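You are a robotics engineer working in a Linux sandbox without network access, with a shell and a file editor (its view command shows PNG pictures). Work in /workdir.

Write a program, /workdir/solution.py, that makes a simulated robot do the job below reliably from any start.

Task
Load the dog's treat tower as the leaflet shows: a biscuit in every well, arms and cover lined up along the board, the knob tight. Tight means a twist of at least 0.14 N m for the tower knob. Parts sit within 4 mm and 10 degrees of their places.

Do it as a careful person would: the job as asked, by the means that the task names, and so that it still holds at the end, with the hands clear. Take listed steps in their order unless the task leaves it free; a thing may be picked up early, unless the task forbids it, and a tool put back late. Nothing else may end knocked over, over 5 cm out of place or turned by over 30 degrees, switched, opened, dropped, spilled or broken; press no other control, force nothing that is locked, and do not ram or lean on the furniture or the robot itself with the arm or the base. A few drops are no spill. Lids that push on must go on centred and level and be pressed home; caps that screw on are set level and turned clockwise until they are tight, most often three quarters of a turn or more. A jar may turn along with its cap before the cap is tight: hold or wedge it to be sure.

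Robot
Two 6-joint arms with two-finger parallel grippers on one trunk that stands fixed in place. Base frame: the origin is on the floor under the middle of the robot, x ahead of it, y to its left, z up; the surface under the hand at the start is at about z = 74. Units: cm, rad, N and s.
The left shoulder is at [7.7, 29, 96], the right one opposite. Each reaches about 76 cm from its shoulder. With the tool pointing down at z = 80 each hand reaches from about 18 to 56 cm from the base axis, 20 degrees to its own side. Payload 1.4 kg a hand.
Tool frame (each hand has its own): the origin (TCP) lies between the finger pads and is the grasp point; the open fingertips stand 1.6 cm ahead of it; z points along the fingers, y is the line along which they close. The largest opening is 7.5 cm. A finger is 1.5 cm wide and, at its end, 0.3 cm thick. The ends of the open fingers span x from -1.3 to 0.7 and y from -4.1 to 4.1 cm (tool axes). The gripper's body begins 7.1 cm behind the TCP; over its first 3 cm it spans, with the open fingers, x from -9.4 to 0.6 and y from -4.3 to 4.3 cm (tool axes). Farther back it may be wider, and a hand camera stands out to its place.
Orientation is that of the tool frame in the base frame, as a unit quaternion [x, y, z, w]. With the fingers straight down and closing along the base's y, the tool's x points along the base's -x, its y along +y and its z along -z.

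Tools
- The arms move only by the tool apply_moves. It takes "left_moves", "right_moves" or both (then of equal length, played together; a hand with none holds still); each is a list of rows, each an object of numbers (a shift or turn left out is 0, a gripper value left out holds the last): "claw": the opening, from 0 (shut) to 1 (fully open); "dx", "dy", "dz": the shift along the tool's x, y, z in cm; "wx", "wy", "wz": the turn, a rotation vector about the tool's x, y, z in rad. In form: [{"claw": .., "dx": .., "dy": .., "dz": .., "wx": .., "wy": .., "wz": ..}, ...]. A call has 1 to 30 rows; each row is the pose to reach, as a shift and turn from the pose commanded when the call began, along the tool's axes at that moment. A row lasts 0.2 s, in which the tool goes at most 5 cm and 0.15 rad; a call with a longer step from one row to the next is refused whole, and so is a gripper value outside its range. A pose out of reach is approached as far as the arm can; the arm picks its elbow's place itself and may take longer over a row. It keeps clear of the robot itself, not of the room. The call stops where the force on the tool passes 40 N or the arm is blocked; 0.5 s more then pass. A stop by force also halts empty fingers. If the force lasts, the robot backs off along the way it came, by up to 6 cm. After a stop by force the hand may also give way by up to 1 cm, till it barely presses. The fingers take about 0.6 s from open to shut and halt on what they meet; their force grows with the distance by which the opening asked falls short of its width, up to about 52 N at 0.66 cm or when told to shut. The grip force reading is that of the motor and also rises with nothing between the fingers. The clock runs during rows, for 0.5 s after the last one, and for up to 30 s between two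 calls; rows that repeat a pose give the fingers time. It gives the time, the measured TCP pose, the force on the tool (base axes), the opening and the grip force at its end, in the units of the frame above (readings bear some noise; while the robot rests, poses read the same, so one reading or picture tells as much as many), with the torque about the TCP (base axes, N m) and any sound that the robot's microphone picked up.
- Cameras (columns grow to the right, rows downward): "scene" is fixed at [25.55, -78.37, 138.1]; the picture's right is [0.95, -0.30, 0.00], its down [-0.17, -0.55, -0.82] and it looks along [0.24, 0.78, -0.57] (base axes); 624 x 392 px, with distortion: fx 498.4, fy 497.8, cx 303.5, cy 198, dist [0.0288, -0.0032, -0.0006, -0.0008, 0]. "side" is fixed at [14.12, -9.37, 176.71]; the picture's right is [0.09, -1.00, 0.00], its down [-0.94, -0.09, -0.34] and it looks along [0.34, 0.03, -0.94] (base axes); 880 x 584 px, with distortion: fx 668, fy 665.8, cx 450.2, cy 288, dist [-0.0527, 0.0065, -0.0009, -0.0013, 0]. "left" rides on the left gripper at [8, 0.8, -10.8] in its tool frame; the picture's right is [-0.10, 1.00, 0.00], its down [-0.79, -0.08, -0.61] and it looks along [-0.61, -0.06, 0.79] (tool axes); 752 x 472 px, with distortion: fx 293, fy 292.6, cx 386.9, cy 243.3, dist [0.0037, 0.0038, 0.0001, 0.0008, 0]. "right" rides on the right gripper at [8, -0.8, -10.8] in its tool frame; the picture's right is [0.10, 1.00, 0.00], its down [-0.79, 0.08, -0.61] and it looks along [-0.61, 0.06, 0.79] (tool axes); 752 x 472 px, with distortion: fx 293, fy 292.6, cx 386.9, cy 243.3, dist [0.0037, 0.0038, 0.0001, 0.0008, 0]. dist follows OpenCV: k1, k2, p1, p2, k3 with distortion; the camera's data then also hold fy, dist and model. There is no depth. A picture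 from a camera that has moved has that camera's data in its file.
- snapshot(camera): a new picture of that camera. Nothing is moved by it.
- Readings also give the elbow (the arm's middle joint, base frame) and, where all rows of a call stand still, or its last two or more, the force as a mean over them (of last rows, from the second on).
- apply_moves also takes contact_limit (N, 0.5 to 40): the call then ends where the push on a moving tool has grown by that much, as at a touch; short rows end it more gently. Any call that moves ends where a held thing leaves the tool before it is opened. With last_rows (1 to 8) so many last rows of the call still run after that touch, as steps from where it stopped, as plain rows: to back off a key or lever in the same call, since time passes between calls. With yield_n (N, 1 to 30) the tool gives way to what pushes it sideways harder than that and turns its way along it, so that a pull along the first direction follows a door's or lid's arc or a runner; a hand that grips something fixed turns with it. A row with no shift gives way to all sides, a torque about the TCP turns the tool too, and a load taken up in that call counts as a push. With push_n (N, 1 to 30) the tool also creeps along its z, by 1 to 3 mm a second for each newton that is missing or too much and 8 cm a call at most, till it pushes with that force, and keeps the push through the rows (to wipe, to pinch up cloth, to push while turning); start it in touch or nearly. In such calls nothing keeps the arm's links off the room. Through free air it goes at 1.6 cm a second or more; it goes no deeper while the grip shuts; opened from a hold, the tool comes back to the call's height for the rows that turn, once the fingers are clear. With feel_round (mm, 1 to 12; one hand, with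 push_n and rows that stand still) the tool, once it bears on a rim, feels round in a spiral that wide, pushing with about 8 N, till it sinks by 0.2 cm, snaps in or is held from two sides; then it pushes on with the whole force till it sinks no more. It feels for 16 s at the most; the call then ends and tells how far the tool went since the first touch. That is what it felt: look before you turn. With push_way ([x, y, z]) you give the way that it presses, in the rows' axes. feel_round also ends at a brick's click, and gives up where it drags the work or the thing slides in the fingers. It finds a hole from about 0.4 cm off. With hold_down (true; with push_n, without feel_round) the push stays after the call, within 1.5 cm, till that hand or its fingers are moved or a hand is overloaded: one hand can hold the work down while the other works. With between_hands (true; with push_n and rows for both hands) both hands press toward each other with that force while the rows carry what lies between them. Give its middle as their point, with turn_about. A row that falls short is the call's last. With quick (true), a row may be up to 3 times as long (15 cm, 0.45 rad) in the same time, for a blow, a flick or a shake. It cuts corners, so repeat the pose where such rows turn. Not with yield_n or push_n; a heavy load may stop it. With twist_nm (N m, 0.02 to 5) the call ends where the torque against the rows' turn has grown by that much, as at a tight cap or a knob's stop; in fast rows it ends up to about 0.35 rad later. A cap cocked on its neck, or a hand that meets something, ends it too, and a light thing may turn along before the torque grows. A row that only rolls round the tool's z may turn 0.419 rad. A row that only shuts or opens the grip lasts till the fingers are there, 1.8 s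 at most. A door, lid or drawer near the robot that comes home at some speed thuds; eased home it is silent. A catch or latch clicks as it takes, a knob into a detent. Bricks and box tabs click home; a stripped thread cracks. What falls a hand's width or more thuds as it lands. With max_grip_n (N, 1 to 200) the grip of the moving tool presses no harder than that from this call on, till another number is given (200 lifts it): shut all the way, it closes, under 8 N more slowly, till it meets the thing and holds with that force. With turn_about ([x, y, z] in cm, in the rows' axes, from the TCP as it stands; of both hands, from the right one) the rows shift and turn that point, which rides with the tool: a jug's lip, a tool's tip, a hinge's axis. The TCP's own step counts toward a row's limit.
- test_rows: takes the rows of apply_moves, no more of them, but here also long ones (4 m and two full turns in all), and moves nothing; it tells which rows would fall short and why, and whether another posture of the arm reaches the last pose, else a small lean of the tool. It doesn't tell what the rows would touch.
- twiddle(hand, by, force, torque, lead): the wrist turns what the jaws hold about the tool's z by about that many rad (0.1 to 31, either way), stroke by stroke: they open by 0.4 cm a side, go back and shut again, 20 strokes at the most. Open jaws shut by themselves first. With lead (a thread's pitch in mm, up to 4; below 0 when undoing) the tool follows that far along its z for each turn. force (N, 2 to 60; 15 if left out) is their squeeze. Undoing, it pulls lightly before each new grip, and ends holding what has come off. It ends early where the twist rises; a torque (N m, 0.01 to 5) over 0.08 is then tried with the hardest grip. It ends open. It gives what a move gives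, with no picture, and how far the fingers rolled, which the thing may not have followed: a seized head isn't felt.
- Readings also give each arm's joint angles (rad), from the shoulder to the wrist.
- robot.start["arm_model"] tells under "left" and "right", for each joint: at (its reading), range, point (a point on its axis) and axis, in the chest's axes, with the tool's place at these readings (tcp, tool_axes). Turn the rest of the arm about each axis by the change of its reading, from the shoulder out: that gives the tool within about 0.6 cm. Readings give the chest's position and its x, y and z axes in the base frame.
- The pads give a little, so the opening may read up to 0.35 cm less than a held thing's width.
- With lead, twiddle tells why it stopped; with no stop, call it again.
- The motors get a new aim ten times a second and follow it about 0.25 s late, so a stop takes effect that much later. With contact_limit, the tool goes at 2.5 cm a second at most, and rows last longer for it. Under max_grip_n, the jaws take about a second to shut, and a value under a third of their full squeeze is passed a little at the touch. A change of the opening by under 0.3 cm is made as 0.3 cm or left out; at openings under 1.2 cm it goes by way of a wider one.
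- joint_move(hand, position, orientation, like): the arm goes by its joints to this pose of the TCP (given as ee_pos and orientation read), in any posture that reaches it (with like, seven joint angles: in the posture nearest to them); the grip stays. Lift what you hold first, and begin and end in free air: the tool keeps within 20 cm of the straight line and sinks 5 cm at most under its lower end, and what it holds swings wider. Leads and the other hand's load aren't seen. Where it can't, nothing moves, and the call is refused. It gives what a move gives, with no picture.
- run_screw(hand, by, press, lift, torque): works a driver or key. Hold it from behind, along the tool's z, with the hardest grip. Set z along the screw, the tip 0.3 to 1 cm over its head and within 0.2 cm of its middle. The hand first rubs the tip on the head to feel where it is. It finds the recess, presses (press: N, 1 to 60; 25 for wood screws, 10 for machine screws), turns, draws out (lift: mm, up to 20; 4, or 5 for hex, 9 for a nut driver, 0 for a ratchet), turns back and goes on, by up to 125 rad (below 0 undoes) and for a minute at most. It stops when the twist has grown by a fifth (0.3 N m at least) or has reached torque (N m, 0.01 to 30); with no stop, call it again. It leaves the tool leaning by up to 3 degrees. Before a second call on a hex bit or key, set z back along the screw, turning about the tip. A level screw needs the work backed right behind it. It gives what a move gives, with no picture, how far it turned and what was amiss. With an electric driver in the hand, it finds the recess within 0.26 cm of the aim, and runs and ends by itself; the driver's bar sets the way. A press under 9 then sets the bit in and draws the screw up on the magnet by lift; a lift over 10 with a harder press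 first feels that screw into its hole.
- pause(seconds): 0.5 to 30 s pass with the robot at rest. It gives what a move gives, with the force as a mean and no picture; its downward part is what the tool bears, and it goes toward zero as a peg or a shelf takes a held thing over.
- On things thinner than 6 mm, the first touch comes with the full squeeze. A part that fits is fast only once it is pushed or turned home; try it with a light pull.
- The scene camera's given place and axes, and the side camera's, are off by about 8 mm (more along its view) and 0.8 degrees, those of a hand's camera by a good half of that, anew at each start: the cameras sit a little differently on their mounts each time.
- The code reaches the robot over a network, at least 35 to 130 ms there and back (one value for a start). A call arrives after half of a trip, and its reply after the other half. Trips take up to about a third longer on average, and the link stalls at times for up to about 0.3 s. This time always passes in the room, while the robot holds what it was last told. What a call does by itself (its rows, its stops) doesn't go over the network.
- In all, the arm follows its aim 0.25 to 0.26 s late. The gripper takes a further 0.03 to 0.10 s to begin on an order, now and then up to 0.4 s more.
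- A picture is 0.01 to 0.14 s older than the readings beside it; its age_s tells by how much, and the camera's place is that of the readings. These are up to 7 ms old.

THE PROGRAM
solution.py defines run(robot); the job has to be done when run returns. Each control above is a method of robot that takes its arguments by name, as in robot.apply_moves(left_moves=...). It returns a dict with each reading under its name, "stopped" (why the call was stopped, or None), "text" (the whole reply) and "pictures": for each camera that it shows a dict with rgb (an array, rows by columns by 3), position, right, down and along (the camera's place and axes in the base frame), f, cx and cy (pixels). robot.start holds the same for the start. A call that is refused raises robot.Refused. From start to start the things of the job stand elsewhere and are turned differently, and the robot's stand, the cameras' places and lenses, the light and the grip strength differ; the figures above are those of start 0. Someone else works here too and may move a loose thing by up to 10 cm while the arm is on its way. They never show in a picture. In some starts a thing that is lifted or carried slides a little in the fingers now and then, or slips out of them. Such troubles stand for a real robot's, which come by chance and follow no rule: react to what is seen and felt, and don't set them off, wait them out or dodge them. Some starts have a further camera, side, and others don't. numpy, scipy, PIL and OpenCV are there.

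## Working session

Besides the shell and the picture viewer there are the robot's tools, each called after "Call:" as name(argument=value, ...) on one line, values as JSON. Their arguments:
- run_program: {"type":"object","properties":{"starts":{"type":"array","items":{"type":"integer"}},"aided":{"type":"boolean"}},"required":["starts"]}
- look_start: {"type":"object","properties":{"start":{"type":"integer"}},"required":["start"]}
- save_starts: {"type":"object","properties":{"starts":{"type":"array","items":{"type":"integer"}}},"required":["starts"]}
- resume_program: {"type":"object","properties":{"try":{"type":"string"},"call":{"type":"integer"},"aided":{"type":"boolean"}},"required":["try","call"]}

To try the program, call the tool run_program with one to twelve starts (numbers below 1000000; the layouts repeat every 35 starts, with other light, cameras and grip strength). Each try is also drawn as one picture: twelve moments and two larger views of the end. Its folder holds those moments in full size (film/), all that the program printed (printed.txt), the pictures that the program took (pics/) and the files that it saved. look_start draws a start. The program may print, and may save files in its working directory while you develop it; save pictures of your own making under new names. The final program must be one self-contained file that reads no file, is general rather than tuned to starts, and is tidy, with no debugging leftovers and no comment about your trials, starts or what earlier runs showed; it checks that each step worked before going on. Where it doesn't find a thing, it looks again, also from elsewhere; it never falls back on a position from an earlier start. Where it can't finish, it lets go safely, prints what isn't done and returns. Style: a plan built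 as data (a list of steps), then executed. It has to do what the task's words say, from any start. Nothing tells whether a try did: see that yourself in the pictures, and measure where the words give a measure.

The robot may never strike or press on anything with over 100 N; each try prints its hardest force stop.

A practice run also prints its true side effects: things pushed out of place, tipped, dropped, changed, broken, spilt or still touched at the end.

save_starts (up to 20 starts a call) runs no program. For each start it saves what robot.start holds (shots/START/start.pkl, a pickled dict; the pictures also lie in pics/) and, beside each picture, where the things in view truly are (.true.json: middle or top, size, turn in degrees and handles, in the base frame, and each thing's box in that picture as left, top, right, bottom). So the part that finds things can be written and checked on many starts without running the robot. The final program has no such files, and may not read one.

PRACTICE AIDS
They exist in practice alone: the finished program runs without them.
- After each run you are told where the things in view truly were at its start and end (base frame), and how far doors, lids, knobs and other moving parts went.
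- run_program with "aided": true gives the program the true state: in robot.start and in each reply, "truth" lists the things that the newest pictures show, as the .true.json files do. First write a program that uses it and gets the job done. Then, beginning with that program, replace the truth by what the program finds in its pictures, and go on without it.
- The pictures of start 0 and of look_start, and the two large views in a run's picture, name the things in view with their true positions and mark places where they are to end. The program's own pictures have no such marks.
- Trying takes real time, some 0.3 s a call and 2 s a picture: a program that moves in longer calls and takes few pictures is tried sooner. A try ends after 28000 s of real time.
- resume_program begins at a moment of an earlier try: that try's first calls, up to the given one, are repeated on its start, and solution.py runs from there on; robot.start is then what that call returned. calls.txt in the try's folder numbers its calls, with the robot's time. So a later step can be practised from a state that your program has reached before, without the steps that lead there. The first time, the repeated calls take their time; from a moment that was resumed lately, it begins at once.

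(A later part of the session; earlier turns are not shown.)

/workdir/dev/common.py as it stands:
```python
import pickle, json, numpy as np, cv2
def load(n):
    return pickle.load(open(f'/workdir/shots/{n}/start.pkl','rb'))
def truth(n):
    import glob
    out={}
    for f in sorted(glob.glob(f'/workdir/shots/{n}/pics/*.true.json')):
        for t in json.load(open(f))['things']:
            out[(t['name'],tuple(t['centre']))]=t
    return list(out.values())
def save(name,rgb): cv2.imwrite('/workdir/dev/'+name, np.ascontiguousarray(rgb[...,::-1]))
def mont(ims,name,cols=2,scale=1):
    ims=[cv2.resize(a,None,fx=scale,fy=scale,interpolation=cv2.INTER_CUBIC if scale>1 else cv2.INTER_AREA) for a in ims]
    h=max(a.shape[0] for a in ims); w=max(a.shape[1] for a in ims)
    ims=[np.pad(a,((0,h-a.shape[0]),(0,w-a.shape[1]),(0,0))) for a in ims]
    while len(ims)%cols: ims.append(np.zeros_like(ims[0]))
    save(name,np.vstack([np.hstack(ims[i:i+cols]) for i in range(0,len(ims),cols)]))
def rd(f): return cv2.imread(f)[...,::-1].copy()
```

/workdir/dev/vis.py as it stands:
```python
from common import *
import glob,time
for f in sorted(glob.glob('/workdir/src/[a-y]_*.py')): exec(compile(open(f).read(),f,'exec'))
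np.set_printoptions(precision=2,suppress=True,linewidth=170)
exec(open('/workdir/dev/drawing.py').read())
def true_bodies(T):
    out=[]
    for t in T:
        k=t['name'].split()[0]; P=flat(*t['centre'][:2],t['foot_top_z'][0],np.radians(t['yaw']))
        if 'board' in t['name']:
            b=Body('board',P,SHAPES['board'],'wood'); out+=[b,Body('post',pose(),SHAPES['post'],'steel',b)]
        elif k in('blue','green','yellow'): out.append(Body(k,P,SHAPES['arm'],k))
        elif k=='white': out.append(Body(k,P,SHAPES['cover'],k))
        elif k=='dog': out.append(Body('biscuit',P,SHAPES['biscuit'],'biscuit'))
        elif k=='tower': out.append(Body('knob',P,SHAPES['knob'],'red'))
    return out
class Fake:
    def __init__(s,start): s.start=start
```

```bash
cd /workdir && for s in 12 2 27 31; do echo == $s; sed -n '/STEP set_knob/,/STEP tighten/p' runs/046_start$s/log.txt | sed -E 's/ +/ /g; s/d\[[^]]*\]//; s/0.1s//; s/yaw [-0-9.\/]+//' | cut -c1-150 | head -42 | tail -n +5; done
```

```text
== 12
 704 1069 gap 3.88 56.6
 706 1074 look 148 r  board 0.69/13 knob 0.93/29 est[-0.19 -0.15 17.28] true[-0.2 -0.1 17.2]  tilt 0.7/1 
 708 1076 look 149 r  board 0.64/260 knob 0.92/29 est[-0.08 0.18 15.06] true[-0.1 0.2 15. ]  tilt 0.5/0 
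 711 1078 look 150 r  board 0.62/263 knob 0.91/29 est[ 0.04 -0.11 14.39] true[ 0. 0. 14.3]  tilt 0.6/0 
 713 1080 look 151 r  board 0.62/266 knob 0.90/29 est[-0.06 -0.01 13.89] true[ 0. 0. 13.8]  tilt 1.1/0 
 713 1080 SITS knob 0.07 [-0.03 -0.06 -0.18] [-7.7, -4.3, 2.4]
 715 1081 TROUBLE the knob isn't where it was
 715 1081 look 152 r  board 0.66/284 knob 0.19/28 est[-0.11 0.2 12.59] true[ 0. 0. 13.8]  tilt 2.2/0 0.2s
 726 1100 locate knob 5 from [63.63 -4.06 74. ] to [63.87 -3.93 86.75] board 0.84
 726 1100 STEP tighten
== 2
 496 785 gap 3.86 57.8
 498 791 look 122 r  board 0.50/212 knob 0.90/31 est[ 0.35 0.17 17.07] true[ 0.39 0.31 17.1 ]  tilt 0.3/0 
 501 794 look 123 r  board 0.52/26 knob 0.85/32 est[-0.09 -0.03 15.12] true[-0. 0.1 15.1]  tilt 0.5/0 
 506 800 look 124 r  board 0.62/29 knob 0.85/32 est[-0.12 -0.07 14.42] true[-0. 0.1 14.4]  tilt 1.8/1 
 508 802 look 125 r  board 0.63/32 knob 0.86/32 est[-0.15 0.01 14.16] true[-0. 0.2 14.1]  tilt 2.0/1 
 508 802 SITS NOT knob 0.07 [ 0.03 -0.16 0.08] [-4.1, -1.4, 2.5]
 516 812 look 126 r  board 0.62/29 knob 0.89/32 est[-0.07 -0.05 14.59] true[ 0.1 0.1 14.5]  tilt 1.4/0 
 518 814 look 127 r  board 0.60/32 knob 0.90/31 est[-0.05 -0.18 13.92] true[ 0. 0. 13.8]  tilt 1.1/0 
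 518 814 SITS knob 0.07 [ 0.16 0.03 -0.16] [-5.2, -1.6, 4.2]
 520 815 TROUBLE the knob isn't where it was
 520 815 look 128 r  board 0.65/39 knob 0.19/39 est[-0.18 0.12 12.99] true[ 0. 0. 13.8]  tilt 2.2/0 0.3s
 531 834 locate knob 5 from [ 59.6 -15.11 74. ] to [ 59.77 -14.91 86.79] board 0.75
 531 834 STEP tighten
== 27
 445 746 gap 3.91 50.7
 447 751 look 110 r  board 0.71/234 knob 0.93/30 est[ 0.15 0.08 16.93] true[ 0.11 0.09 16.9 ]  tilt 0.9/1 
 450 754 look 111 r  board 0.69/278 knob 0.93/30 est[ 0.09 0.05 15.18] true[ 0.1 -0.01 15.1 ]  tilt 0.6/1 
 453 758 look 112 r  board 0.67/293 knob 0.94/30 est[-0.09 -0.03 14.38] true[-0.11 -0.09 14.3 ]  tilt 0.9/1 
 455 760 look 113 r  board 0.66/295 knob 0.91/30 est[-0.03 -0.06 13.86] true[ 0. -0. 13.8]  tilt 1.0/0 
 455 760 SITS knob 0.07 [ 0.05 -0. -0.21] [-2.8, 0.3, 1.8]
 457 760 TROUBLE the knob isn't where it was
 457 760 look 114 r  board 0.64/300 knob 0.25/29 est[-0.09 0.04 12.87] true[ 0. -0. 13.8]  tilt 2.1/0 0.2s
 468 780 locate knob 5 from [58.97 -9.3 74. ] to [59.04 -9.2 86.75] board 0.84
 468 780 STEP tighten
== 31
 478 802 gap 3.78 53.8
 480 808 look 113 l  board 0.74/193 knob 0.92/30 est[ 0.04 0.1 16.99] true[ 0. 0. 16.9]  tilt 1.3/0 
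 482 810 look 114 l  board 0.75/214 knob 0.92/30 est[ 0.4 0.1 14.94] true[ 0.32 0.01 14.8 ]  tilt 0.3/2 
 485 813 look 115 l  board 0.71/209 knob 0.92/30 est[-0.12 -0.08 15.03] true[-0.28 -0.11 14.9 ]  tilt 0.7/2 
 488 816 look 116 l  board 0.72/209 knob 0.89/30 est[-0.11 0. 14.41] true[-0.28 -0.11 14.2 ]  tilt 0.4/2 
 489 818 STOP stopped in row 3 (left hand): the force on the tool passed its limit at 40 N (the readings are from after the stop); the commanded pose 
 489 818 TROUBLE stopped in row 3 (left hand): the force on the tool passed its limit at 40 N (the readings are from after the stop); the commanded po
 491 821 look 117 l  board 0.72/204 knob 0.91/30 est[ 0.09 -0.32 16.46] true[-0.17 -0.39 16.3 ]  tilt 1.5/0 
 493 823 look 118 l  board 0.73/212 knob 0.90/30 est[ 0.26 0.01 15.08] true[ 0.04 -0.09 14.8 ]  tilt 0.4/2 
 497 827 look 119 l  board 0.74/213 knob 0.90/30 est[-0.09 -0.06 14.67] true[-0.37 -0.14 14.4 ]  tilt 0.8/2 
 499 829 look 120 l  board 0.74/214 knob 0.88/30 est[-0.08 -0.1 14.3 ] true[-0.34 -0.24 14.1 ]  tilt 0.9/2 
 499 829 SITS NOT knob 0.07 [0.12 0.01 0.23] [-7.1, 2.6, 3.4]
 503 834 look 121 l  board 0.73/211 knob 0.87/30 est[-0.07 0.04 14.35] true[-0.32 -0.01 14.1 ]  tilt 0.7/3 
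 505 836 look 122 l  board 0.73/211 knob 0.87/30 est[-0.07 0.05 14.29] true[-0.32 -0.01 14.1 ]  tilt 0.7/3 
 505 836 SITS NOT knob 0.07 [ 0.01 -0.08 0.21] [-6.0, 2.7, 3.5]
 509 840 look 123 l  board 0.72/210 knob 0.87/31 est[-0.09 -0.07 14.35] true[-0.37 -0.14 14.1 ]  tilt 0.3/2 
 511 842 look 124 l  board 0.73/210 knob 0.88/30 est[-0.11 -0.08 14.29] true[-0.37 -0.14 14.1 ]  tilt 0.4/2 
 511 842 SITS NOT knob 0.07 [ 0.12 -0.01 0.22] [-3.1, 0.9, 3.4]
 519 852 look 125 l  board 0.75/211 knob 0.88/31 est[ 0.18 0.14 14.26] true[-0.09 -0.04 14. ]  tilt 1.0/3 
 525 860 look 126 l  board 0.73/210 knob 0.87/31 est[-0.01 0.07 14.34] true[-0.28 -0.11 14.1 ]  tilt 0.6/3 
 527 862 look 127 l  board 0.77/207 knob 0.84/24 est[ 0.22 0.11 14.06] true[ 0. 0. 13.8]  tilt 1.4/0 
 527 862 SITS NOT knob 0.07 [-0.21 0.04 -0.01] [-6.0, 4.1, 2.7]
 535 872 look 128 l  board 0.77/212 knob 0.88/20 est[ 0.17 0.08 14.16] true[ 0. 0. 13.9]  tilt 0.9/1 
 542 881 look 129 l  board 0.76/210 knob 0.92/18 est[ 0.16 0.09 14.2 ] true[ 0. 0. 14.]  tilt 1.6/1 
 549 889 look 130 l  board 0.77/211 knob 0.89/18 est[ 0.16 0.09 14.18] true[ 0. 0. 14.]  tilt 1.3/3 
 556 898 look 131 l  board 0.75/214 knob 0.95/18 est[-0.11 -0.1 14.48] true[-0.34 -0.24 14.2 ]  tilt 2.5/1 
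 563 907 look 132 l  board 0.75/213 knob 0.93/18 est[ 0.11 -0.14 14.41] true[-0.12 -0.26 14.2 ]  tilt 2.3/1 
 565 909 look 133 l  board 0.74/213 knob 0.94/18 est[ 0.05 -0.23 14.33] true[-0.21 -0.29 14.1 ]  tilt 2.3/1 
 565 909 SITS NOT knob 0.07 [0.16 0.22 0.26] [-2.4, 1.7, 4.3]
 573 920 look 134 l  board 0.75/212 knob 0.97/18 est[-0.44 0.44 14.42] true[-0.68 0.38 14.2 ]  tilt 3.3/1 
 580 928 look 135 l  board 0.71/207 knob 0.93/18 est[-0.43 -0.04 14.77] true[-0.6 -0.12 14.5 ]  tilt 1.8/2 
 584 933 look 136 l  board 0.75/214 knob 0.95/18 est[-0.13 0.05 14.32] true[-0.32 -0.01 14.1 ]  tilt 0.2/2 
 586 935 look 137 l  board 0.73/214 knob 0.90/19 est[-0.22 -0.18 14.3 ] true[-0.43 -0.27 14.1 ]  tilt 0.2/2 
 586 935 SITS NOT knob 0.07 [ 0.29 -0. 0.23] [-6.0, 2.8, 3.0]
 595 947 look 138 l  board 0.71/210 knob 0.88/20 est[ 0.01 -0.28 14.56] true[-0.17 -0.39 14.3 ]  tilt 1.1/3 
 602 956 look 139 l  board 0.70/207 knob 0.96/18 est[-0.39 -0.54 14.75] true[-0.6 -0.66 14.5 ]  tilt 0.5/2 
 609 964 look 140 l  board 0.72/210 knob 0.95/18 est[-0.19 -0.1 14.68] true[-0.37 -0.14 14.4 ]  tilt 0.7/3 
 616 973 look 141 l  board 0.72/210 knob 0.95/18 est[-0.27 -0.18 14.55] true[-0.43 -0.27 14.3 ]  tilt 2.1/5 
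```

```bash
cd /workdir && sed -n '/STEP set_knob/,/STEP tighten/p' runs/046_start31/log.txt | sed -E 's/ +/ /g; s/0.1s//' | cut -c1-170 | tail -n 14; cat dev/replay.py; cd dev && python replay.py 046_start31 113 116 127 2>&1 | tail
```

```text
 648 1014 look 146 l d[ 0. 0. -0. 0. -0.1 0. ] board 0.75/219 knob 0.64/29 est[ 0.21 0.05 14.71] true[ 0.19 0.07 14.7 ] yaw 42.0/-21 tilt 3.2/3 
 655 1022 look 147 l d[ 0. -0. 0. 0.1 -0. -0. ] board 0.75/216 knob 0.69/29 est[ 0.17 0.08 14.68] true[ 0.15 0.17 14.7 ] yaw 39.3/-23 tilt 3.9/4 
 657 1024 look 148 l d[ 0.1 -0.2 0.2 0.1 0.8 0. ] board 0.74/210 knob 0.85/19 est[ 0.14 0.07 14.06] true[ 0.09 0.04 13.9 ] yaw 39.9/-21 tilt 2.1/0 
 657 1024 SITS NOT knob 0.07 [-0.12 0.06 -0.02] [-1.7, -0.3, 1.5]
 658 1026 TROUBLE the knob doesn't sink onto the stud
 660 1030 look 149 l d[ 0.2 -0. -0.1 0.8 0.6 0. ] board 0.81/220 knob 0.64/30 est[ 0.04 -0.44 17.07] true[ 0.01 -0.32 17. ] yaw 50.7/-10 tilt 4.4/3 
 664 1034 look 150 l d[-0. -0. -0. 0. 0.2 -0. ] board 0.76/222 knob 0.93/18 est[ 0.02 -0. 15.03] true[-0.09 -0.04 14.8 ] yaw 49.6/-11 tilt 2.7/2 
 671 1043 look 151 l d[0. 0. 0. 0. 0. 0.] board 0.77/229 knob 0.66/30 est[-0.09 -0.09 14.75] true[-0.09 -0.04 14.7 ] yaw 51.0/-10 tilt 1.1/1 
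 676 1049 look 152 l d[-0. 0. 0. -0.1 0.1 -0. ] board 0.77/231 knob 0.82/21 est[-0.05 -0.04 14.55] true[-0.09 -0.04 14.4 ] yaw 50.8/-10 tilt 0.3/1 
 678 1051 look 153 l d[ 0. 0.1 0.1 -0.3 -0.6 -0. ] board 0.79/234 knob 0.75/24 est[-0.02 -0.01 13.87] true[ 0. 0. 13.9] yaw 50.7/-10 tilt 1.1/0 
 678 1051 SITS knob 0.07 [ 0. -0.01 -0.21] [-3.6, 2.3, 0.9]
 680 1053 look 154 l d[-0. -0. -0.2 0. 0.1 -0. ] board 0.79/232 knob 0.71/34 est[ 0.08 0.11 14. ] true[ 0. 0. 13.9] yaw 50.8/-9 tilt 1.0/0 
 680 1053 SITS knob 0.07 [-0.11 -0. -0.08] [-0.1, 0.2, -0.9]
 682 1056 STEP tighten
from vis import *
import sys,vis
def restore(run,n):
    d='/workdir/runs/'+run
    st,side,wanted,p,tr=pickle.load(open(f'{d}/looks/{n:03d}.pkl','rb'))
    if os.path.exists(d+'/start.pkl'): start=pickle.load(open(d+'/start.pkl','rb'))
    else: start=load(int(run.split('start')[1]))
    S=Scene(Fake(start))
    for h,dd in zip(S.hands,st['hands']):
        for k,v in dd.items(): setattr(h,k,v)
        h.camera.local=dd['mount']; h.tool.local=twisted(h.modelled(),h.fix)
    for t,(known,local,parent) in zip(S.things,st['things']):
        t.known,t.local=known,local
        t.parent=None if parent is None else S.things[parent] if parent>=0 else S.hands[parent+2].tool
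        if parent is not None and parent<0: S.hands[parent+2].held=t
    for t,l in zip(S.things,st.get('laid') or [t.local for t in S.things]): t.laid=l
    p=dict(p,rgb=cv2.imdecode(p['rgb'],1)); hand=S.hands[side=='right']; hand.picture=lambda:p
    return S,hand,[S.things[i] for i in wanted],tr
import os
_rf=Scene.refine
def _refine(S,*a,**k): S.edges=_rf(S,*a,**k); return S.edges
Scene.refine=_refine
def relook(run,n):
    S,hand,wanted,tr=restore(run,n)
    try: S.look(hand,*wanted)
    except Trouble as e: print(n,e)
    return S,hand,wanted,tr
if __name__=='__main__':
    ims=[]
    for a in sys.argv[2:]:
        run,n=a.split(':') if ':' in a else (sys.argv[1],a)
        S,hand,wanted,tr=relook(run,int(n)); print(n,*['%s %.2f/%d'%(w.name,w.support,w.seen) for w in wanted])
        ims.append(draw(View(hand.picture(),hand.camera),[],1)[::-1,::-1] if not S.edges else draw(S.edges[0].view,S.edges,1)[::-1,::-1])
    mont(ims,'a.png',2,1)
113 board 0.72/193 knob 0.92/30
116 board 0.71/209 board 0.71/209 knob 0.89/30
127 board 0.75/207 knob 0.82/26
```

```bash
cd /workdir/dev && cat vis.py | head -60; cat ../src/b_shapes.py
```

```text
from common import *
import glob,time
for f in sorted(glob.glob('/workdir/src/[a-y]_*.py')): exec(compile(open(f).read(),f,'exec'))
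np.set_printoptions(precision=2,suppress=True,linewidth=170)
exec(open('/workdir/dev/drawing.py').read())
def true_bodies(T):
    out=[]
    for t in T:
        k=t['name'].split()[0]; P=flat(*t['centre'][:2],t['foot_top_z'][0],np.radians(t['yaw']))
        if 'board' in t['name']:
            b=Body('board',P,SHAPES['board'],'wood'); out+=[b,Body('post',pose(),SHAPES['post'],'steel',b)]
        elif k in('blue','green','yellow'): out.append(Body(k,P,SHAPES['arm'],k))
        elif k=='white': out.append(Body(k,P,SHAPES['cover'],k))
        elif k=='dog': out.append(Body('biscuit',P,SHAPES['biscuit'],'biscuit'))
        elif k=='tower': out.append(Body('knob',P,SHAPES['knob'],'red'))
    return out
class Fake:
    def __init__(s,start): s.start=start
# ---------------------------------------------------------------- shapes
class Solid:
    """A convex body: its faces, and points along its edges that may lie on its outline."""

    def __init__(self, corners, spacing=0.45):
        self.corners = corners = np.asarray(corners, float)
        hull = ConvexHull(corners)
        self.planes = np.unique(hull.equations.round(6), axis=0)
        self.uppers = self.planes[self.planes[:, 2] > -0.01]
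        self.middle = (corners.min(0) + corners.max(0)) / 2
        self.radius = np.linalg.norm(corners - self.middle, axis=1).max()
        rows = []
        for face, others in enumerate(hull.neighbors):
            for k, other in enumerate(others):
                one, two = hull.equations[face], hull.equations[other]
                if other > face and one[:3] @ two[:3] < 0.99999:
                    a, b = corners[np.delete(hull.simplices[face], k)]
                    n = int(np.ceil(length(b - a) / spacing))
                    rows += [np.r_[a + (b - a) * (i + 0.5) / n, (b - a) / n, one[:3], two[:3]] for i in range(n)]
        self.points, self.steps, self.face_a, self.face_b = np.split(np.array(rows), 4, axis=1)

    def outline(self, eye, gloss):
        """Points, edge steps and outward directions of the outline as seen from eye, without a top that mirrors."""
        sight = eye - self.points
        sight /= np.linalg.norm(sight, axis=1)[:, None]
        one, two = ((sight * face).sum(1) > gloss * (face[:, 2] > 0.99) for face in (self.face_a, self.face_b))
        on = one != two
        return self.points[on], self.steps[on], (self.face_a + self.face_b)[on]

    def entry(self, eye, points, grow=0.0):
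        """Where each ray from eye enters the body (1 is at its point; inf is a miss)."""
        rays = points - eye
        out = np.full(len(points), np.inf)
        near = (np.linalg.norm(np.cross(rays, self.middle - eye), axis=1)
                < (self.radius + 2 * grow + 0.1) * np.linalg.norm(rays, axis=1))
        if near.any():
            room = grow - self.planes[:, 3] - self.planes[:, :3] @ eye
            rate = rays[near] @ self.planes[:, :3].T
            rate[np.abs(rate) < 1e-9] = 1e-9
            at = room / rate
            first = np.where(rate < 0, at, 0).max(1)
            last = np.where(rate > 0, at, np.inf).min(1)
            out[near] = np.where(first < last, first, np.inf)
        return out


def circle(radius, sides=32, x=0.0):
    a = np.arange(sides) * 2 * np.pi / sides
    return np.c_[x + radius * np.cos(a), radius * np.sin(a)]


def rounded_rectangle(half_x, half_y, corner):
    a = np.linspace(0, np.pi / 2, 7)
    quarter = np.c_[half_x - corner + corner * np.cos(a), half_y - corner + corner * np.sin(a)]
    return np.vstack([quarter * (i, j) for i in (1, -1) for j in (1, -1)])


def prism(outline, low, high, bevel):
    """An upright prism with bevelled rims; outline(inset) gives its corners."""
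    rings = [(bevel, low), (0, low + bevel), (0, high - bevel), (bevel, high)]
    return Solid(np.vstack([np.c_[outline(i), np.full(len(outline(i)), z)] for i, z in rings]))


def box(xs, ys, zs):
    return Solid([(x, y, z) for x in xs for y in ys for z in zs], spacing=2.0)


class Shape:
    """Convex bodies, round holes (x, radius) in the top, the weight (N), and the slope below which the top mirrors."""

    def __init__(self, solids, height, holes=(), weight=0.0, gloss=0.0):
        self.solids, self.height, self.holes, self.weight, self.gloss = solids, height, holes, weight, gloss
        self.long = max(np.abs(solid.corners[:, 0]).max() for solid in solids) > 5

    def open_to(self, eye, points):
        """Which points are seen through a hole in the top face."""
        out = np.zeros(len(points), bool)
        for x, radius in self.holes if eye[2] > self.height + 1 else ():
            through = eye + (points - eye) * (self.height - eye[2]) / np.minimum(points[:, 2:] - eye[2], -0.1)
            out |= ((np.hypot(through[:, 0] - x, through[:, 1]) < radius - 0.05)
                    & (np.hypot(points[:, 0] - x, points[:, 1]) < radius))
        return out

    def hole_rims(self, eye):
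        """Points, edge steps and directions into the hole, for what shows of each dark opening."""
        for x, radius in self.holes if eye[2] > self.height + 1 else ():
            centre = np.array([x, 0, 0])
            way = np.c_[circle(1.0, 24), np.zeros(24)]
            rings = [(radius + HOLE_BEVEL, self.height), (radius, self.height - HOLE_BEVEL)]
            for (r, z), (r_other, z_other) in (rings, rings[::-1]):
                points = centre + way * r + UP * z
                through = eye + (points - eye) * (z_other - eye[2]) / (z - eye[2])
                on = np.linalg.norm((through - centre)[:, :2], axis=1) < r_other
                yield points[on], np.cross(UP, way[on]) * r * np.pi / 12, -way[on]


HOLE_BEVEL = 0.07
ARM_BEVEL, BOARD_BEVEL = 0.08, 0.35


def swivel_shape(height, wells, weight):
    def waist(inset):
        return np.array([(x, y * (WAIST / 2 - inset)) for x in (-WELL_AT, WELL_AT) for y in (-1, 1)])

    ends = [prism(lambda inset, x=x: circle(END_R - inset, x=x), 0, height, ARM_BEVEL) for x in (-WELL_AT, WELL_AT)]
    holes = [(0, HOLE_R)] + [(x, WELL_R) for x in (-WELL_AT, WELL_AT) if wells]
    return Shape(ends + [prism(waist, 0, height, ARM_BEVEL)], height, holes, weight)


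def make_shapes():
    return {
        "arm": swivel_shape(ARM_H, True, 0.8),
        "cover": swivel_shape(COVER_H, False, 0.6),
        "biscuit": Shape([prism(lambda i: circle(BISCUIT_R - i, 24), 0, BISCUIT_H, 0.1)], BISCUIT_H),
        "knob": Shape([prism(lambda i: circle(KNOB_R - i, 24), 0, KNOB_H, 0.04)], KNOB_H, gloss=0.33),
        "board": Shape([prism(lambda i: rounded_rectangle(BOARD_L / 2 - i, BOARD_W / 2 - i, BOARD_CORNER - i),
                              0, BOARD_H, BOARD_BEVEL)], BOARD_H),
        "post": Shape([prism(lambda i: circle(POST_R - i, 24), BOARD_H - 0.3, POST_H, 0.25),
                       prism(lambda i: circle(STUD_R - i, 16), POST_H - 0.2, STUD_TOP, 0.08)], STUD_TOP),
    }


SHAPES = make_shapes()

# A finger's sections: z, far x, near x, and its inner and outer face from the pad's plane.
FINGER = [(1.6, -0.45, 0.7, 0.0, 0.2), (0.6, -1.45, 0.7, 0.0, 0.32), (-1.25, -3.0, 0.7, 0.06, 0.66),
          (-4.85, -6.0, 0.7, 0.15, 2.12), (-5.7, -7.0, 0.7, 0.24, 2.35)]


def finger_shape(side):
    def section(z, far, near, inner, outer):
        return [(x, side * y, z) for x in (far, near) for y in (inner, outer)]

    return Shape([Solid(section(*a) + section(*b), 0.25) for a, b in zip(FINGER, FINGER[1:])], 0.0)


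FINGERS = {side: finger_shape(side) for side in (-1, 1)}
PALM = Shape([box((-9.4, 0.7), (-6.2, 6.2), (-7.1, -5.7)), box((-9.4, 0.7), (-4.6, 4.6), (-20.0, -7.1))], 0.0)


@lru_cache
def gripper_points(gap, sign):
    """Points on the underside of a gripper: those of its fingertips, and all others."""
    edges = np.vstack([solid.points[::2] for solid in FINGERS[1].solids]) + (0, gap / 2, 0)
    fingers = np.vstack([edges, edges * (1, -1, 1)])
    palm = [(x, y, -5.7) for x in np.linspace(-9.4, 0.7, 11) for y in np.linspace(-6, 6, 13)]
    flank = [(0.7, y, z) for y in np.linspace(-4.3, 4.3, 9) for z in np.linspace(-10, -6, 5)]
    wrist = [(x, y, z) for x, y in circle(3.2, 12, -4.4) for z in np.linspace(-20, -11, 7)]
    stalk = [(x, 0.7 * sign, -11.6) for x in np.linspace(-1, 7, 9)]
    cube = np.array([(x, y, z) for x in (-1, 0, 1) for y in (-1, 0, 1) for z in (-1, 0, 1)]) * 1.15
    camera = cube @ turn([0, 0.658, 0]) + (8.67, 0.7 * sign, -11.67)
    return fingers, np.vstack([palm, flank, wrist, stalk, camera])
```

View /workdir/dev/a.png

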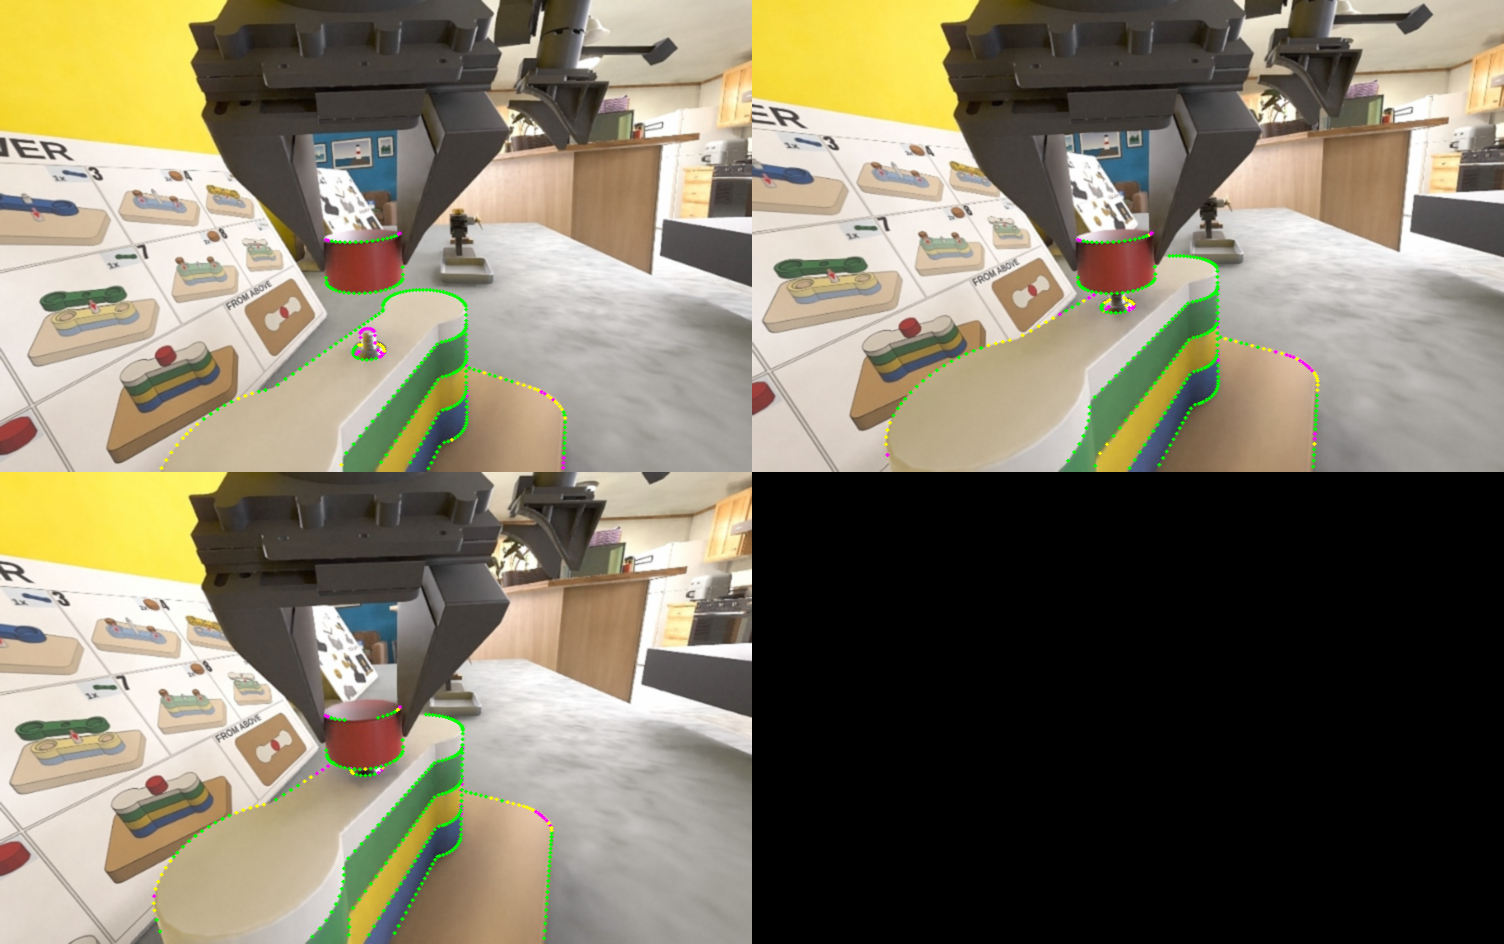

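```bash
cd /workdir && for d in runs/04[3-6]_start*; do grep -B1 -E "SITS( NOT)? knob" $d/log.txt | grep -v "^--" | paste - - | sed -E 's/ +/ /g; s/d\[[^]]*\]//; s/board [0-9.\/]+//; s/0.1s//; s/yaw [-0-9.\/]+//' | sed "s/^/${d#runs\/}/" | cut -c1-200; done
```

```text
046_start12 713 1080 look 151 r   knob 0.90/29 est[-0.06 -0.01 13.89] true[ 0. 0. 13.8]  tilt 1.1/0 	 713 1080 SITS knob 0.07 [-0.03 -0.06 -0.18] [-7.7, -4.3, 2.4]
046_start2 508 802 look 125 r   knob 0.86/32 est[-0.15 0.01 14.16] true[-0. 0.2 14.1]  tilt 2.0/1 	 508 802 SITS NOT knob 0.07 [ 0.03 -0.16 0.08] [-4.1, -1.4, 2.5]
046_start2 518 814 look 127 r   knob 0.90/31 est[-0.05 -0.18 13.92] true[ 0. 0. 13.8]  tilt 1.1/0 	 518 814 SITS knob 0.07 [ 0.16 0.03 -0.16] [-5.2, -1.6, 4.2]
046_start21 687 1060 look 156 r   knob 0.93/30 est[ 0.05 -0.12 13.88] true[ 0. 0. 13.8]  tilt 0.5/0 	 687 1060 SITS knob 0.07 [ 0.11 0.05 -0.19] [-3.6, -2.0, 1.8]
046_start21 689 1061 look 157 r   knob 0.90/39 est[ 0.04 -0.03 13.9 ] true[ 0. 0. 13.8]  tilt 0.3/0 SLID [0.02 0.04 0.74] 1.0 	 689 1061 SITS knob 0.07 [ 0.03 0.04 -0.18] [-2.0, -0.3, 1.0]
046_start23 409 736 look 106 r   knob 0.85/29 est[-0.02 0.11 13.96] true[ 0. -0. 13.8]  tilt 0.4/0 	 409 736 SITS knob 0.07 [-0.11 0. -0.11] [-5.5, -0.3, 4.0]
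046_start23 411 737 look 107 r   knob 0.86/39 est[-0.03 0.12 13.95] true[ 0. -0. 13.8]  tilt 0.7/0 SLID [0.1 0.03 0.88] 1.2 	 411 737 SITS knob 0.07 [-0.11 -0.01 -0.13] [-2.6, -0.9, 1.1]
046_start27 455 760 look 113 r   knob 0.91/30 est[-0.03 -0.06 13.86] true[ 0. -0. 13.8]  tilt 1.0/0 	 455 760 SITS knob 0.07 [ 0.05 -0. -0.21] [-2.8, 0.3, 1.8]
046_start31 499 829 look 120 l   knob 0.88/30 est[-0.08 -0.1 14.3 ] true[-0.34 -0.24 14.1 ]  tilt 0.9/2 	 499 829 SITS NOT knob 0.07 [0.12 0.01 0.23] [-7.1, 2.6, 3.4]
046_start31 505 836 look 122 l   knob 0.87/30 est[-0.07 0.05 14.29] true[-0.32 -0.01 14.1 ]  tilt 0.7/3 	 505 836 SITS NOT knob 0.07 [ 0.01 -0.08 0.21] [-6.0, 2.7, 3.5]
046_start31 511 842 look 124 l   knob 0.88/30 est[-0.11 -0.08 14.29] true[-0.37 -0.14 14.1 ]  tilt 0.4/2 	 511 842 SITS NOT knob 0.07 [ 0.12 -0.01 0.22] [-3.1, 0.9, 3.4]
046_start31 527 862 look 127 l   knob 0.84/24 est[ 0.22 0.11 14.06] true[ 0. 0. 13.8]  tilt 1.4/0 	 527 862 SITS NOT knob 0.07 [-0.21 0.04 -0.01] [-6.0, 4.1, 2.7]
046_start31 565 909 look 133 l   knob 0.94/18 est[ 0.05 -0.23 14.33] true[-0.21 -0.29 14.1 ]  tilt 2.3/1 	 565 909 SITS NOT knob 0.07 [0.16 0.22 0.26] [-2.4, 1.7, 4.3]
046_start31 586 935 look 137 l   knob 0.90/19 est[-0.22 -0.18 14.3 ] true[-0.43 -0.27 14.1 ]  tilt 0.2/2 	 586 935 SITS NOT knob 0.07 [ 0.29 -0. 0.23] [-6.0, 2.8, 3.0]
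046_start31 618 975 look 142 l   knob 0.91/19 est[-0.29 -0.19 14.31] true[-0.43 -0.27 14.1 ]  tilt 2.4/5 	 618 975 SITS NOT knob 0.07 [ 0.3 -0.01 0.24] [-1.7, 0.1, 3.1]
046_start31 657 1024 look 148 l   knob 0.85/19 est[ 0.14 0.07 14.06] true[ 0.09 0.04 13.9 ]  tilt 2.1/0 	 657 1024 SITS NOT knob 0.07 [-0.12 0.06 -0.02] [-1.7, -0.3, 1.5]
046_start31 678 1051 look 153 l   knob 0.75/24 est[-0.02 -0.01 13.87] true[ 0. 0. 13.9]  tilt 1.1/0 	 678 1051 SITS knob 0.07 [ 0. -0.01 -0.21] [-3.6, 2.3, 0.9]
046_start31 680 1053 look 154 l   knob 0.71/34 est[ 0.08 0.11 14. ] true[ 0. 0. 13.9]  tilt 1.0/0 	 680 1053 SITS knob 0.07 [-0.11 -0. -0.08] [-0.1, 0.2, -0.9]
046_start5 476 801 look 110 l   knob 0.85/28 est[-0.02 -0.06 13.85] true[ 0. 0. 13.8]  tilt 0.8/0 	 476 801 SITS knob 0.07 [ 0.03 0.04 -0.22] [-3.9, 3.6, 3.8]
046_start5 478 803 look 111 l   knob 0.75/38 est[-0.13 -0.08 13.81] true[ 0. 0. 13.8]  tilt 1.5/0 	 478 803 SITS knob 0.07 [ 0.12 0. -0.26] [0.2, -1.0, -0.6]
046_start6 632 1003 look 155 r   knob 0.90/28 est[ 0.02 -0.09 14.03] true[ 0.1 -0.1 13.9]  tilt 5.1/5 	 632 1003 SITS NOT knob 0.07 [-0.01 -0.03 -0.04] [-8.3, -5.4, 3.0]
046_start6 649 1025 look 158 r   knob 0.92/28 est[ 0.02 -0.05 14.01] true[ 0.1 -0.1 13.9]  tilt 4.8/5 	 649 1025 SITS NOT knob 0.07 [-0.05 -0. -0.06] [-4.3, -3.5, 2.8]
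046_start6 689 1078 look 164 r   knob 0.92/28 est[-0.02 0.05 13.91] true[ 0. 0. 13.8]  tilt 0.2/0 	 689 1078 SITS knob 0.07 [-0.05 0. -0.17] [-4.8, -3.4, 2.4]
046_start6 691 1080 look 165 r   knob 0.89/38 est[-0.04 0.06 13.9 ] true[ 0. 0. 13.8]  tilt 0.2/0 	 691 1080 SITS knob 0.07 [-0.08 -0. -0.18] [0.6, 0.6, 0.7]
```

```bash
cd /workdir && cat src/c_vision.py
```

```text
# ---------------------------------------------------------------- vision
class Body:
    """A pose, given in its parent's frame; how much of its outline the last fit saw, and what share of that fitted."""

    def __init__(self, name, local, shape=None, colour=None, parent=None):
        self.name, self.local, self.shape, self.colour, self.parent = name, local, shape, colour, parent
        self.seen = self.support = 0.0

    @property
    def pose(self):
        return self.local if self.parent is None else self.parent.pose @ self.local

    @property
    def place(self):
        return self.pose[:3, 3]

    def chain(self):
        return [self] + (self.parent.chain() if self.parent else [])


# Hue and its spread (degrees), and the range of saturation, of each colour.
COLOURS = {"blue": (215, 22, 0.25, 1.0), "green": (115, 32, 0.22, 1.0), "yellow": (45, 8, 0.7, 1.0),
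           "white": (40, 40, 0.0, 0.42), "red": (5, 13, 0.5, 1.0), "biscuit": (28, 7, 0.5, 0.85),
           "wood": (32, 8, 0.42, 0.78)}
GLOSSY = ("blue", "green", "yellow")  # seen at a low angle, these tops mirror the room, so their edges count less


def likeness(rgb, colour):
    """How well each colour fits a named one, from 0 to 1."""
    hsv = cv2.cvtColor(np.ascontiguousarray(rgb, np.float32).reshape(1, -1, 3), cv2.COLOR_RGB2HSV)
    hue, saturation, value = np.moveaxis(hsv.reshape(rgb.shape), -1, 0)
    if colour == "dark":
        return np.clip((0.6 - value) / 0.15, 0, 1) * np.clip((1.1 - saturation) / 0.6, 0, 1)
    if colour == "steel":
        return np.clip((0.65 - saturation) / 0.3, 0.1, 1)
    middle, spread, low, high = COLOURS[colour]
    off = np.maximum(low - saturation, saturation - high).clip(0) / 0.08
    tint = np.abs(wrap(hue - middle, 360)) / spread * (np.clip(saturation / 0.25, 0, 1) if low == 0 else 1)
    return np.exp(-0.5 * tint ** 4 - 0.5 * off ** 2) * np.clip(value / 0.08, 0, 1)


class View:
    """A picture, the camera that took it, and the parts of its hand that are in the way."""

    def __init__(self, picture, camera, blockers=()):
        self.rgb = cv2.GaussianBlur(picture["rgb"].astype(np.float32) / 255, (0, 0), 0.7)
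        self.focus = np.array([picture["f"], picture.get("fy", picture["f"])])
        self.centre = np.array([picture["cx"], picture["cy"]]) + PIXEL_OFFSET
        self.dist = picture.get("dist", np.zeros(5))
        self.size = np.array(self.rgb.shape[1::-1])
        self.camera, self.blockers, self.likeness = camera, list(blockers), {}

    def project(self, points):
        """Pixels of points in the base frame, and whether they lie in the picture."""
        q = carry(inverse(self.camera.pose), points)
        x, y = (q[:, :2] / np.maximum(q[:, 2:], 0.1)).clip(-2, 2).T
        k1, k2, p1, p2, k3 = self.dist
        r = x * x + y * y
        radial = 1 + r * (k1 + r * (k2 + r * k3))
        pixels = np.c_[x * radial + 2 * p1 * x * y + p2 * (r + 2 * x * x),
                       y * radial + p1 * (r + 2 * y * y) + 2 * p2 * x * y] * self.focus + self.centre
        return pixels, (q[:, 2] > 1.5) & (pixels > 3).all(1) & (pixels < self.size - 4).all(1)

    def slopes(self, points):
        """How the pixels change with the points: one 2 x 3 matrix each."""
        R = self.camera.pose[:3, :3]
        q = (points - self.camera.place) @ R
        S = np.zeros((len(q), 2, 3))
        S[:, 0, 0] = S[:, 1, 1] = 1
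        S[:, :, 2] = -q[:, :2] / q[:, 2:]
        return (S * self.focus[:, None] / q[:, 2, None, None]) @ R.T

    def colours(self, pixels):
        pixels = pixels.astype(np.float32)
        return cv2.remap(self.rgb, pixels[..., 0], pixels[..., 1], cv2.INTER_LINEAR, borderMode=cv2.BORDER_REPLICATE)

    def hidden(self, points, bodies, grow=0.0):
        """Which points have one of the bodies in front of them."""
        out = np.zeros(len(points), bool)
        for body in bodies:
            back = inverse(body.pose)
            eye, local = carry(back, self.camera.place), carry(back, points)
            behind = np.zeros(len(points), bool)
            for solid in body.shape.solids:
                behind |= solid.entry(eye, local, grow if body.colour in ("dark", None) else -0.03) < 0.995
            out |= behind & ~body.shape.open_to(eye, local)
        return out

    def covered(self, bodies, grow):
        """A mask of the pixels that show one of the bodies."""
        mask = np.zeros(self.rgb.shape[:2], np.uint8)
        for body in bodies:
            for solid in body.shape.solids:
                points = carry(body.pose, solid.points)
                points = points[carry(inverse(self.camera.pose), points)[:, 2] > 1]
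                if len(points) > 2:
                    cv2.fillConvexPoly(mask, cv2.convexHull(self.project(points)[0].astype(np.int32)), 1)
        return cv2.dilate(mask, np.ones((2 * grow + 1,) * 2, np.uint8))


PIXEL_OFFSET = -0.5


def camera_pose(picture):
    axes = np.c_[picture["right"], picture["down"], picture["along"]]
    return pose(picture["position"], Rotation.from_matrix(axes).as_matrix())


class Edges:
    """The visible outline of one body in one view, and the picture's edges across it."""
    STEP = 0.5

    def __init__(self, view, body, others, reach):
        self.view, self.body = view, body
        T = body.pose
        eye = carry(inverse(T), view.camera.place)
        groups = []
        for solid in body.shape.solids:
            points, steps, outward = solid.outline(eye, body.shape.gloss)
            free = np.ones(len(points), bool)
            for other in body.shape.solids:
                if other is not solid:
                    free &= np.isinf(other.entry(eye, points, -0.005))
            groups.append(np.c_[points, steps, outward, np.zeros(len(points))][free])
        groups += [np.c_[np.hstack(rim), np.ones(len(rim[0]))] for rim in body.shape.hole_rims(eye)]
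        rows = np.vstack(groups)
        rows = rows[view.project(carry(T, rows[:, :3]))[1]]
        rows = rows[~view.hidden(carry(T, rows[:, :3]), others, 0.12)]
        self.points, self.rim = rows[:, :3], rows[:, 9] > 0
        self.count = len(rows)
        if self.count:
            world = carry(T, self.points)
            S = view.slopes(world)
            along = np.einsum("nij,nj->ni", S, rows[:, 3:6] @ T[:3, :3].T)
            size = np.linalg.norm(along, axis=1) + 1e-9
            normal = np.c_[along[:, 1], -along[:, 0]] / size[:, None]
            outward = np.einsum("nij,nj->ni", S, rows[:, 6:9] @ T[:3, :3].T)
            self.normal = normal * np.where((normal * outward).sum(1) < 0, -1, 1)[:, None]
            slope = (eye[2] - self.points[:, 2]) / np.linalg.norm(eye - self.points, axis=1)
            grazed = (np.abs(self.points[:, 2] - body.shape.height) < 0.1) & (slope > 0) & (body.colour in GLOSSY)
            self.weight = np.minimum(size, 6.0) / 6.0 * np.where(grazed, np.clip(slope / 0.35, 0.3, 1), 1)
            self.origin = view.project(world)[0]
            self.offsets = np.arange(-reach, reach + 0.1, self.STEP)
            self.score = self.edge_score(reach)

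    def edge_score(self, reach):
        """Along each normal: how much the picture looks like the body's edge, and where that edge lies."""
        pad = 6
        along = np.arange(-reach - pad * self.STEP, reach + pad * self.STEP + 0.1, self.STEP)
        rgb = self.view.colours(self.origin[:, None] + self.normal[:, None] * along[None, :, None])
        like = likeness(rgb, self.body.colour)
        n = len(self.offsets)

        def at(values, k):
            return values[:, pad + k:pad + k + n]

        level = np.maximum(at(rgb, -4), at(rgb, 4)).max(2) + 0.05
        change = np.linalg.norm(at(rgb, 1) - at(rgb, -1), axis=2)
        contrast = np.linalg.norm(at(rgb, 3) - at(rgb, -3), axis=2) / level
        darker = (at(rgb, -4) - at(rgb, 4)).max(2) / level
        inside, outside = at(like, -5), at(like, 5)
        if self.body.colour in ("dark", "white"):
            sign = -1 if self.body.colour == "dark" else 1
            outside = outside * np.clip(1 - sign * (at(rgb, -5) - at(rgb, 5)).mean(2) / level / 0.2, 0, 1)
        kind = np.where(self.rim[:, None], np.clip(darker / 0.2, 0, 1) * (0.3 + 0.7 * inside),
                        (0.05 + 0.95 * inside) * (1 - 0.8 * outside))
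        before, after = np.roll(change, 1, 1), np.roll(change, -1, 1)
        peak = (change >= before) & (change > after)
        peak[:, [0, -1]] = False
        bend = np.minimum(before - 2 * change + after, -1e-9)
        self.where = self.offsets + self.STEP * (0.5 * (before - after) / bend).clip(-0.5, 0.5)
        return peak * kind * np.clip((contrast - 0.03) / 0.15, 0, 1)

    def misses(self, width):
        """For each point: how far its likeliest edge lies, and how much that edge counts."""
        world = carry(self.body.pose, self.points)
        moved = ((self.view.project(world)[0] - self.origin) * self.normal).sum(1)
        apart = self.where - moved[:, None]
        worth = self.score / (1 + (apart / width) ** 2) ** 2
        best = worth.argmax(1)
        rows = np.arange(self.count)
        return world, apart[rows, best], worth[rows, best] * self.weight


def outlines(shown, blockers, reach):
    found = [Edges(view, body, [b for b in {*bodies, *blockers, *view.blockers} if b is not body], reach)
             for view, bodies in shown.items() for body in bodies]
    return [edges for edges in found if edges.count >= 4]


def fit(shown, doubts, blockers=(), reach=17):
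    """Lays the bodies that each view shows on its edges, by moving each doubted pose along its own six axes."""
    nodes = list(doubts)
    slot = {node: slice(6 * i, 6 * i + 6) for i, node in enumerate(nodes)}
    start = [node.local for node in nodes]
    stiffness = np.concatenate([np.maximum(doubts[node], 1e-5) ** -2.0 for node in nodes])
    for stage, widths in ((reach, np.array([12, 9, 7, 5]) * reach / 18), (9, (5, 4, 3, 2.2)), (4, (2, 1.5, 1.2, 1.2))):
        sets = outlines(shown, blockers, stage)
        for width in widths:
            H = np.diag(stiffness)
            away = [inverse(a) @ node.local for a, node in zip(start, nodes)]
            g = -stiffness * np.concatenate([np.r_[d[:3, 3], turn_vector(d[:3, :3])] for d in away])
            for e in sets:
                world, miss, weight = e.misses(width)
                pull = np.einsum("ni,nij->nj", e.normal, e.view.slopes(world))
                J = np.zeros((e.count, len(g)))
                for sign, chain in ((1, e.body.chain()), (-1, e.view.camera.chain())):
                    for node in slot.keys() & chain:
                        R, levers = node.pose[:3, :3], world - node.place
                        J[:, slot[node]] += sign * np.c_[pull @ R, np.cross(levers, pull) @ R]
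                weight = weight / (0.7 * width) ** 2
                H += J.T @ (J * weight[:, None])
                g += J.T @ (miss * weight)
            step = np.linalg.solve(H, g)
            for node in nodes:
                s = step[slot[node]]
                node.local = node.local @ pose(s[:3], turn(s[3:]))
    for body in {body for group in shown.values() for body in group}:
        own = [e for e in sets if e.body is body]
        body.seen = sum(e.weight.sum() for e in own)
        body.support = sum(e.misses(2.0)[2].sum() for e in own) / (body.seen + 1e-9)
    return sets


def merit(bodies):
    """The share of several bodies' outlines that fitted."""
    return sum(body.support * body.seen for body in bodies) / (sum(body.seen for body in bodies) + 1e-9)


# The table as a grid of cells, for searches and for heights.
CELL, CORNER, CELLS = 0.4, np.array([10.0, -68.0]), (210, 340)
GRID = np.c_[np.indices(CELLS).reshape(2, -1).T * CELL + CORNER, np.zeros(CELLS[0] * CELLS[1])]


def footprint(shape, yaw, grow):
    """The cells, around a middle one, that a shape stands on."""
    half = int((max(np.abs(solid.corners[:, :2]).max() for solid in shape.solids) * 1.2 + 2) / CELL)
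    mask = np.zeros((2 * half + 1,) * 2, np.uint8)
    for solid in shape.solids:
        corners = carry(flat(0, 0, 0, yaw), solid.corners)[:, 1::-1] / CELL + half
        cv2.fillConvexPoly(mask, cv2.convexHull((corners * 16).astype(np.int32)), 1, shift=4)
    change = cv2.dilate if grow > 0 else cv2.erode
    return change(mask, disc(abs(grow))).astype(np.float32)


def disc(cells):
    return cv2.getStructuringElement(cv2.MORPH_ELLIPSE, (2 * cells + 1,) * 2)


def sightings(view, body, blockers, count, floor=TABLE):
    """The likeliest poses, with their scores, at which a thing of this shape and colour lies in a view."""
    if body.colour not in view.likeness:
        view.likeness[body.colour] = likeness(view.rgb, body.colour)
    like, shown = view.likeness[body.colour], 1 - view.covered([*blockers, *view.blockers], 3)
    filled, valid = np.ones(len(GRID), np.float32), np.ones(len(GRID), np.float32)
    for z in (0.25, body.shape.height - 0.15):
        pixels, inside = view.project(GRID + UP * (floor + z))
        at = tuple(np.where(inside[:, None], pixels + 0.5, 0).astype(int).T[::-1])
        valid *= inside * shown[at]
        value = like[at]
        if body.colour == "white" and valid.any():
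            light = view.rgb.max(2)[at]
            value = value * np.clip((light / np.median(light[valid > 0]) - 1.12) / 0.2, 0, 1)
        filled = np.minimum(filled, value)
    filled, valid = (filled * valid).reshape(CELLS).astype(np.float32), valid.reshape(CELLS)
    yaws = np.radians(np.arange(0, 180, 6)) if body.shape.long else [0.0]
    scores = []
    for yaw in yaws:
        inner = footprint(body.shape, yaw, -1)
        ring = footprint(body.shape, yaw, 4) - footprint(body.shape, yaw, 1)
        scores.append(cv2.filter2D(filled + 0.25 * (1 - valid), -1, inner / inner.sum())
                      - 1.5 * cv2.filter2D(filled, -1, ring / ring.sum()))
    best, which = np.max(scores, 0), np.argmax(scores, 0).ravel()
    peaks = np.flatnonzero((best >= cv2.dilate(best, disc(6))) & (best > 0.35))
    peaks = peaks[np.argsort(-best.ravel()[peaks])[:count]]
    return [(flat(*GRID[i, :2], floor, yaws[which[i]]), float(best.ravel()[i])) for i in peaks]
```

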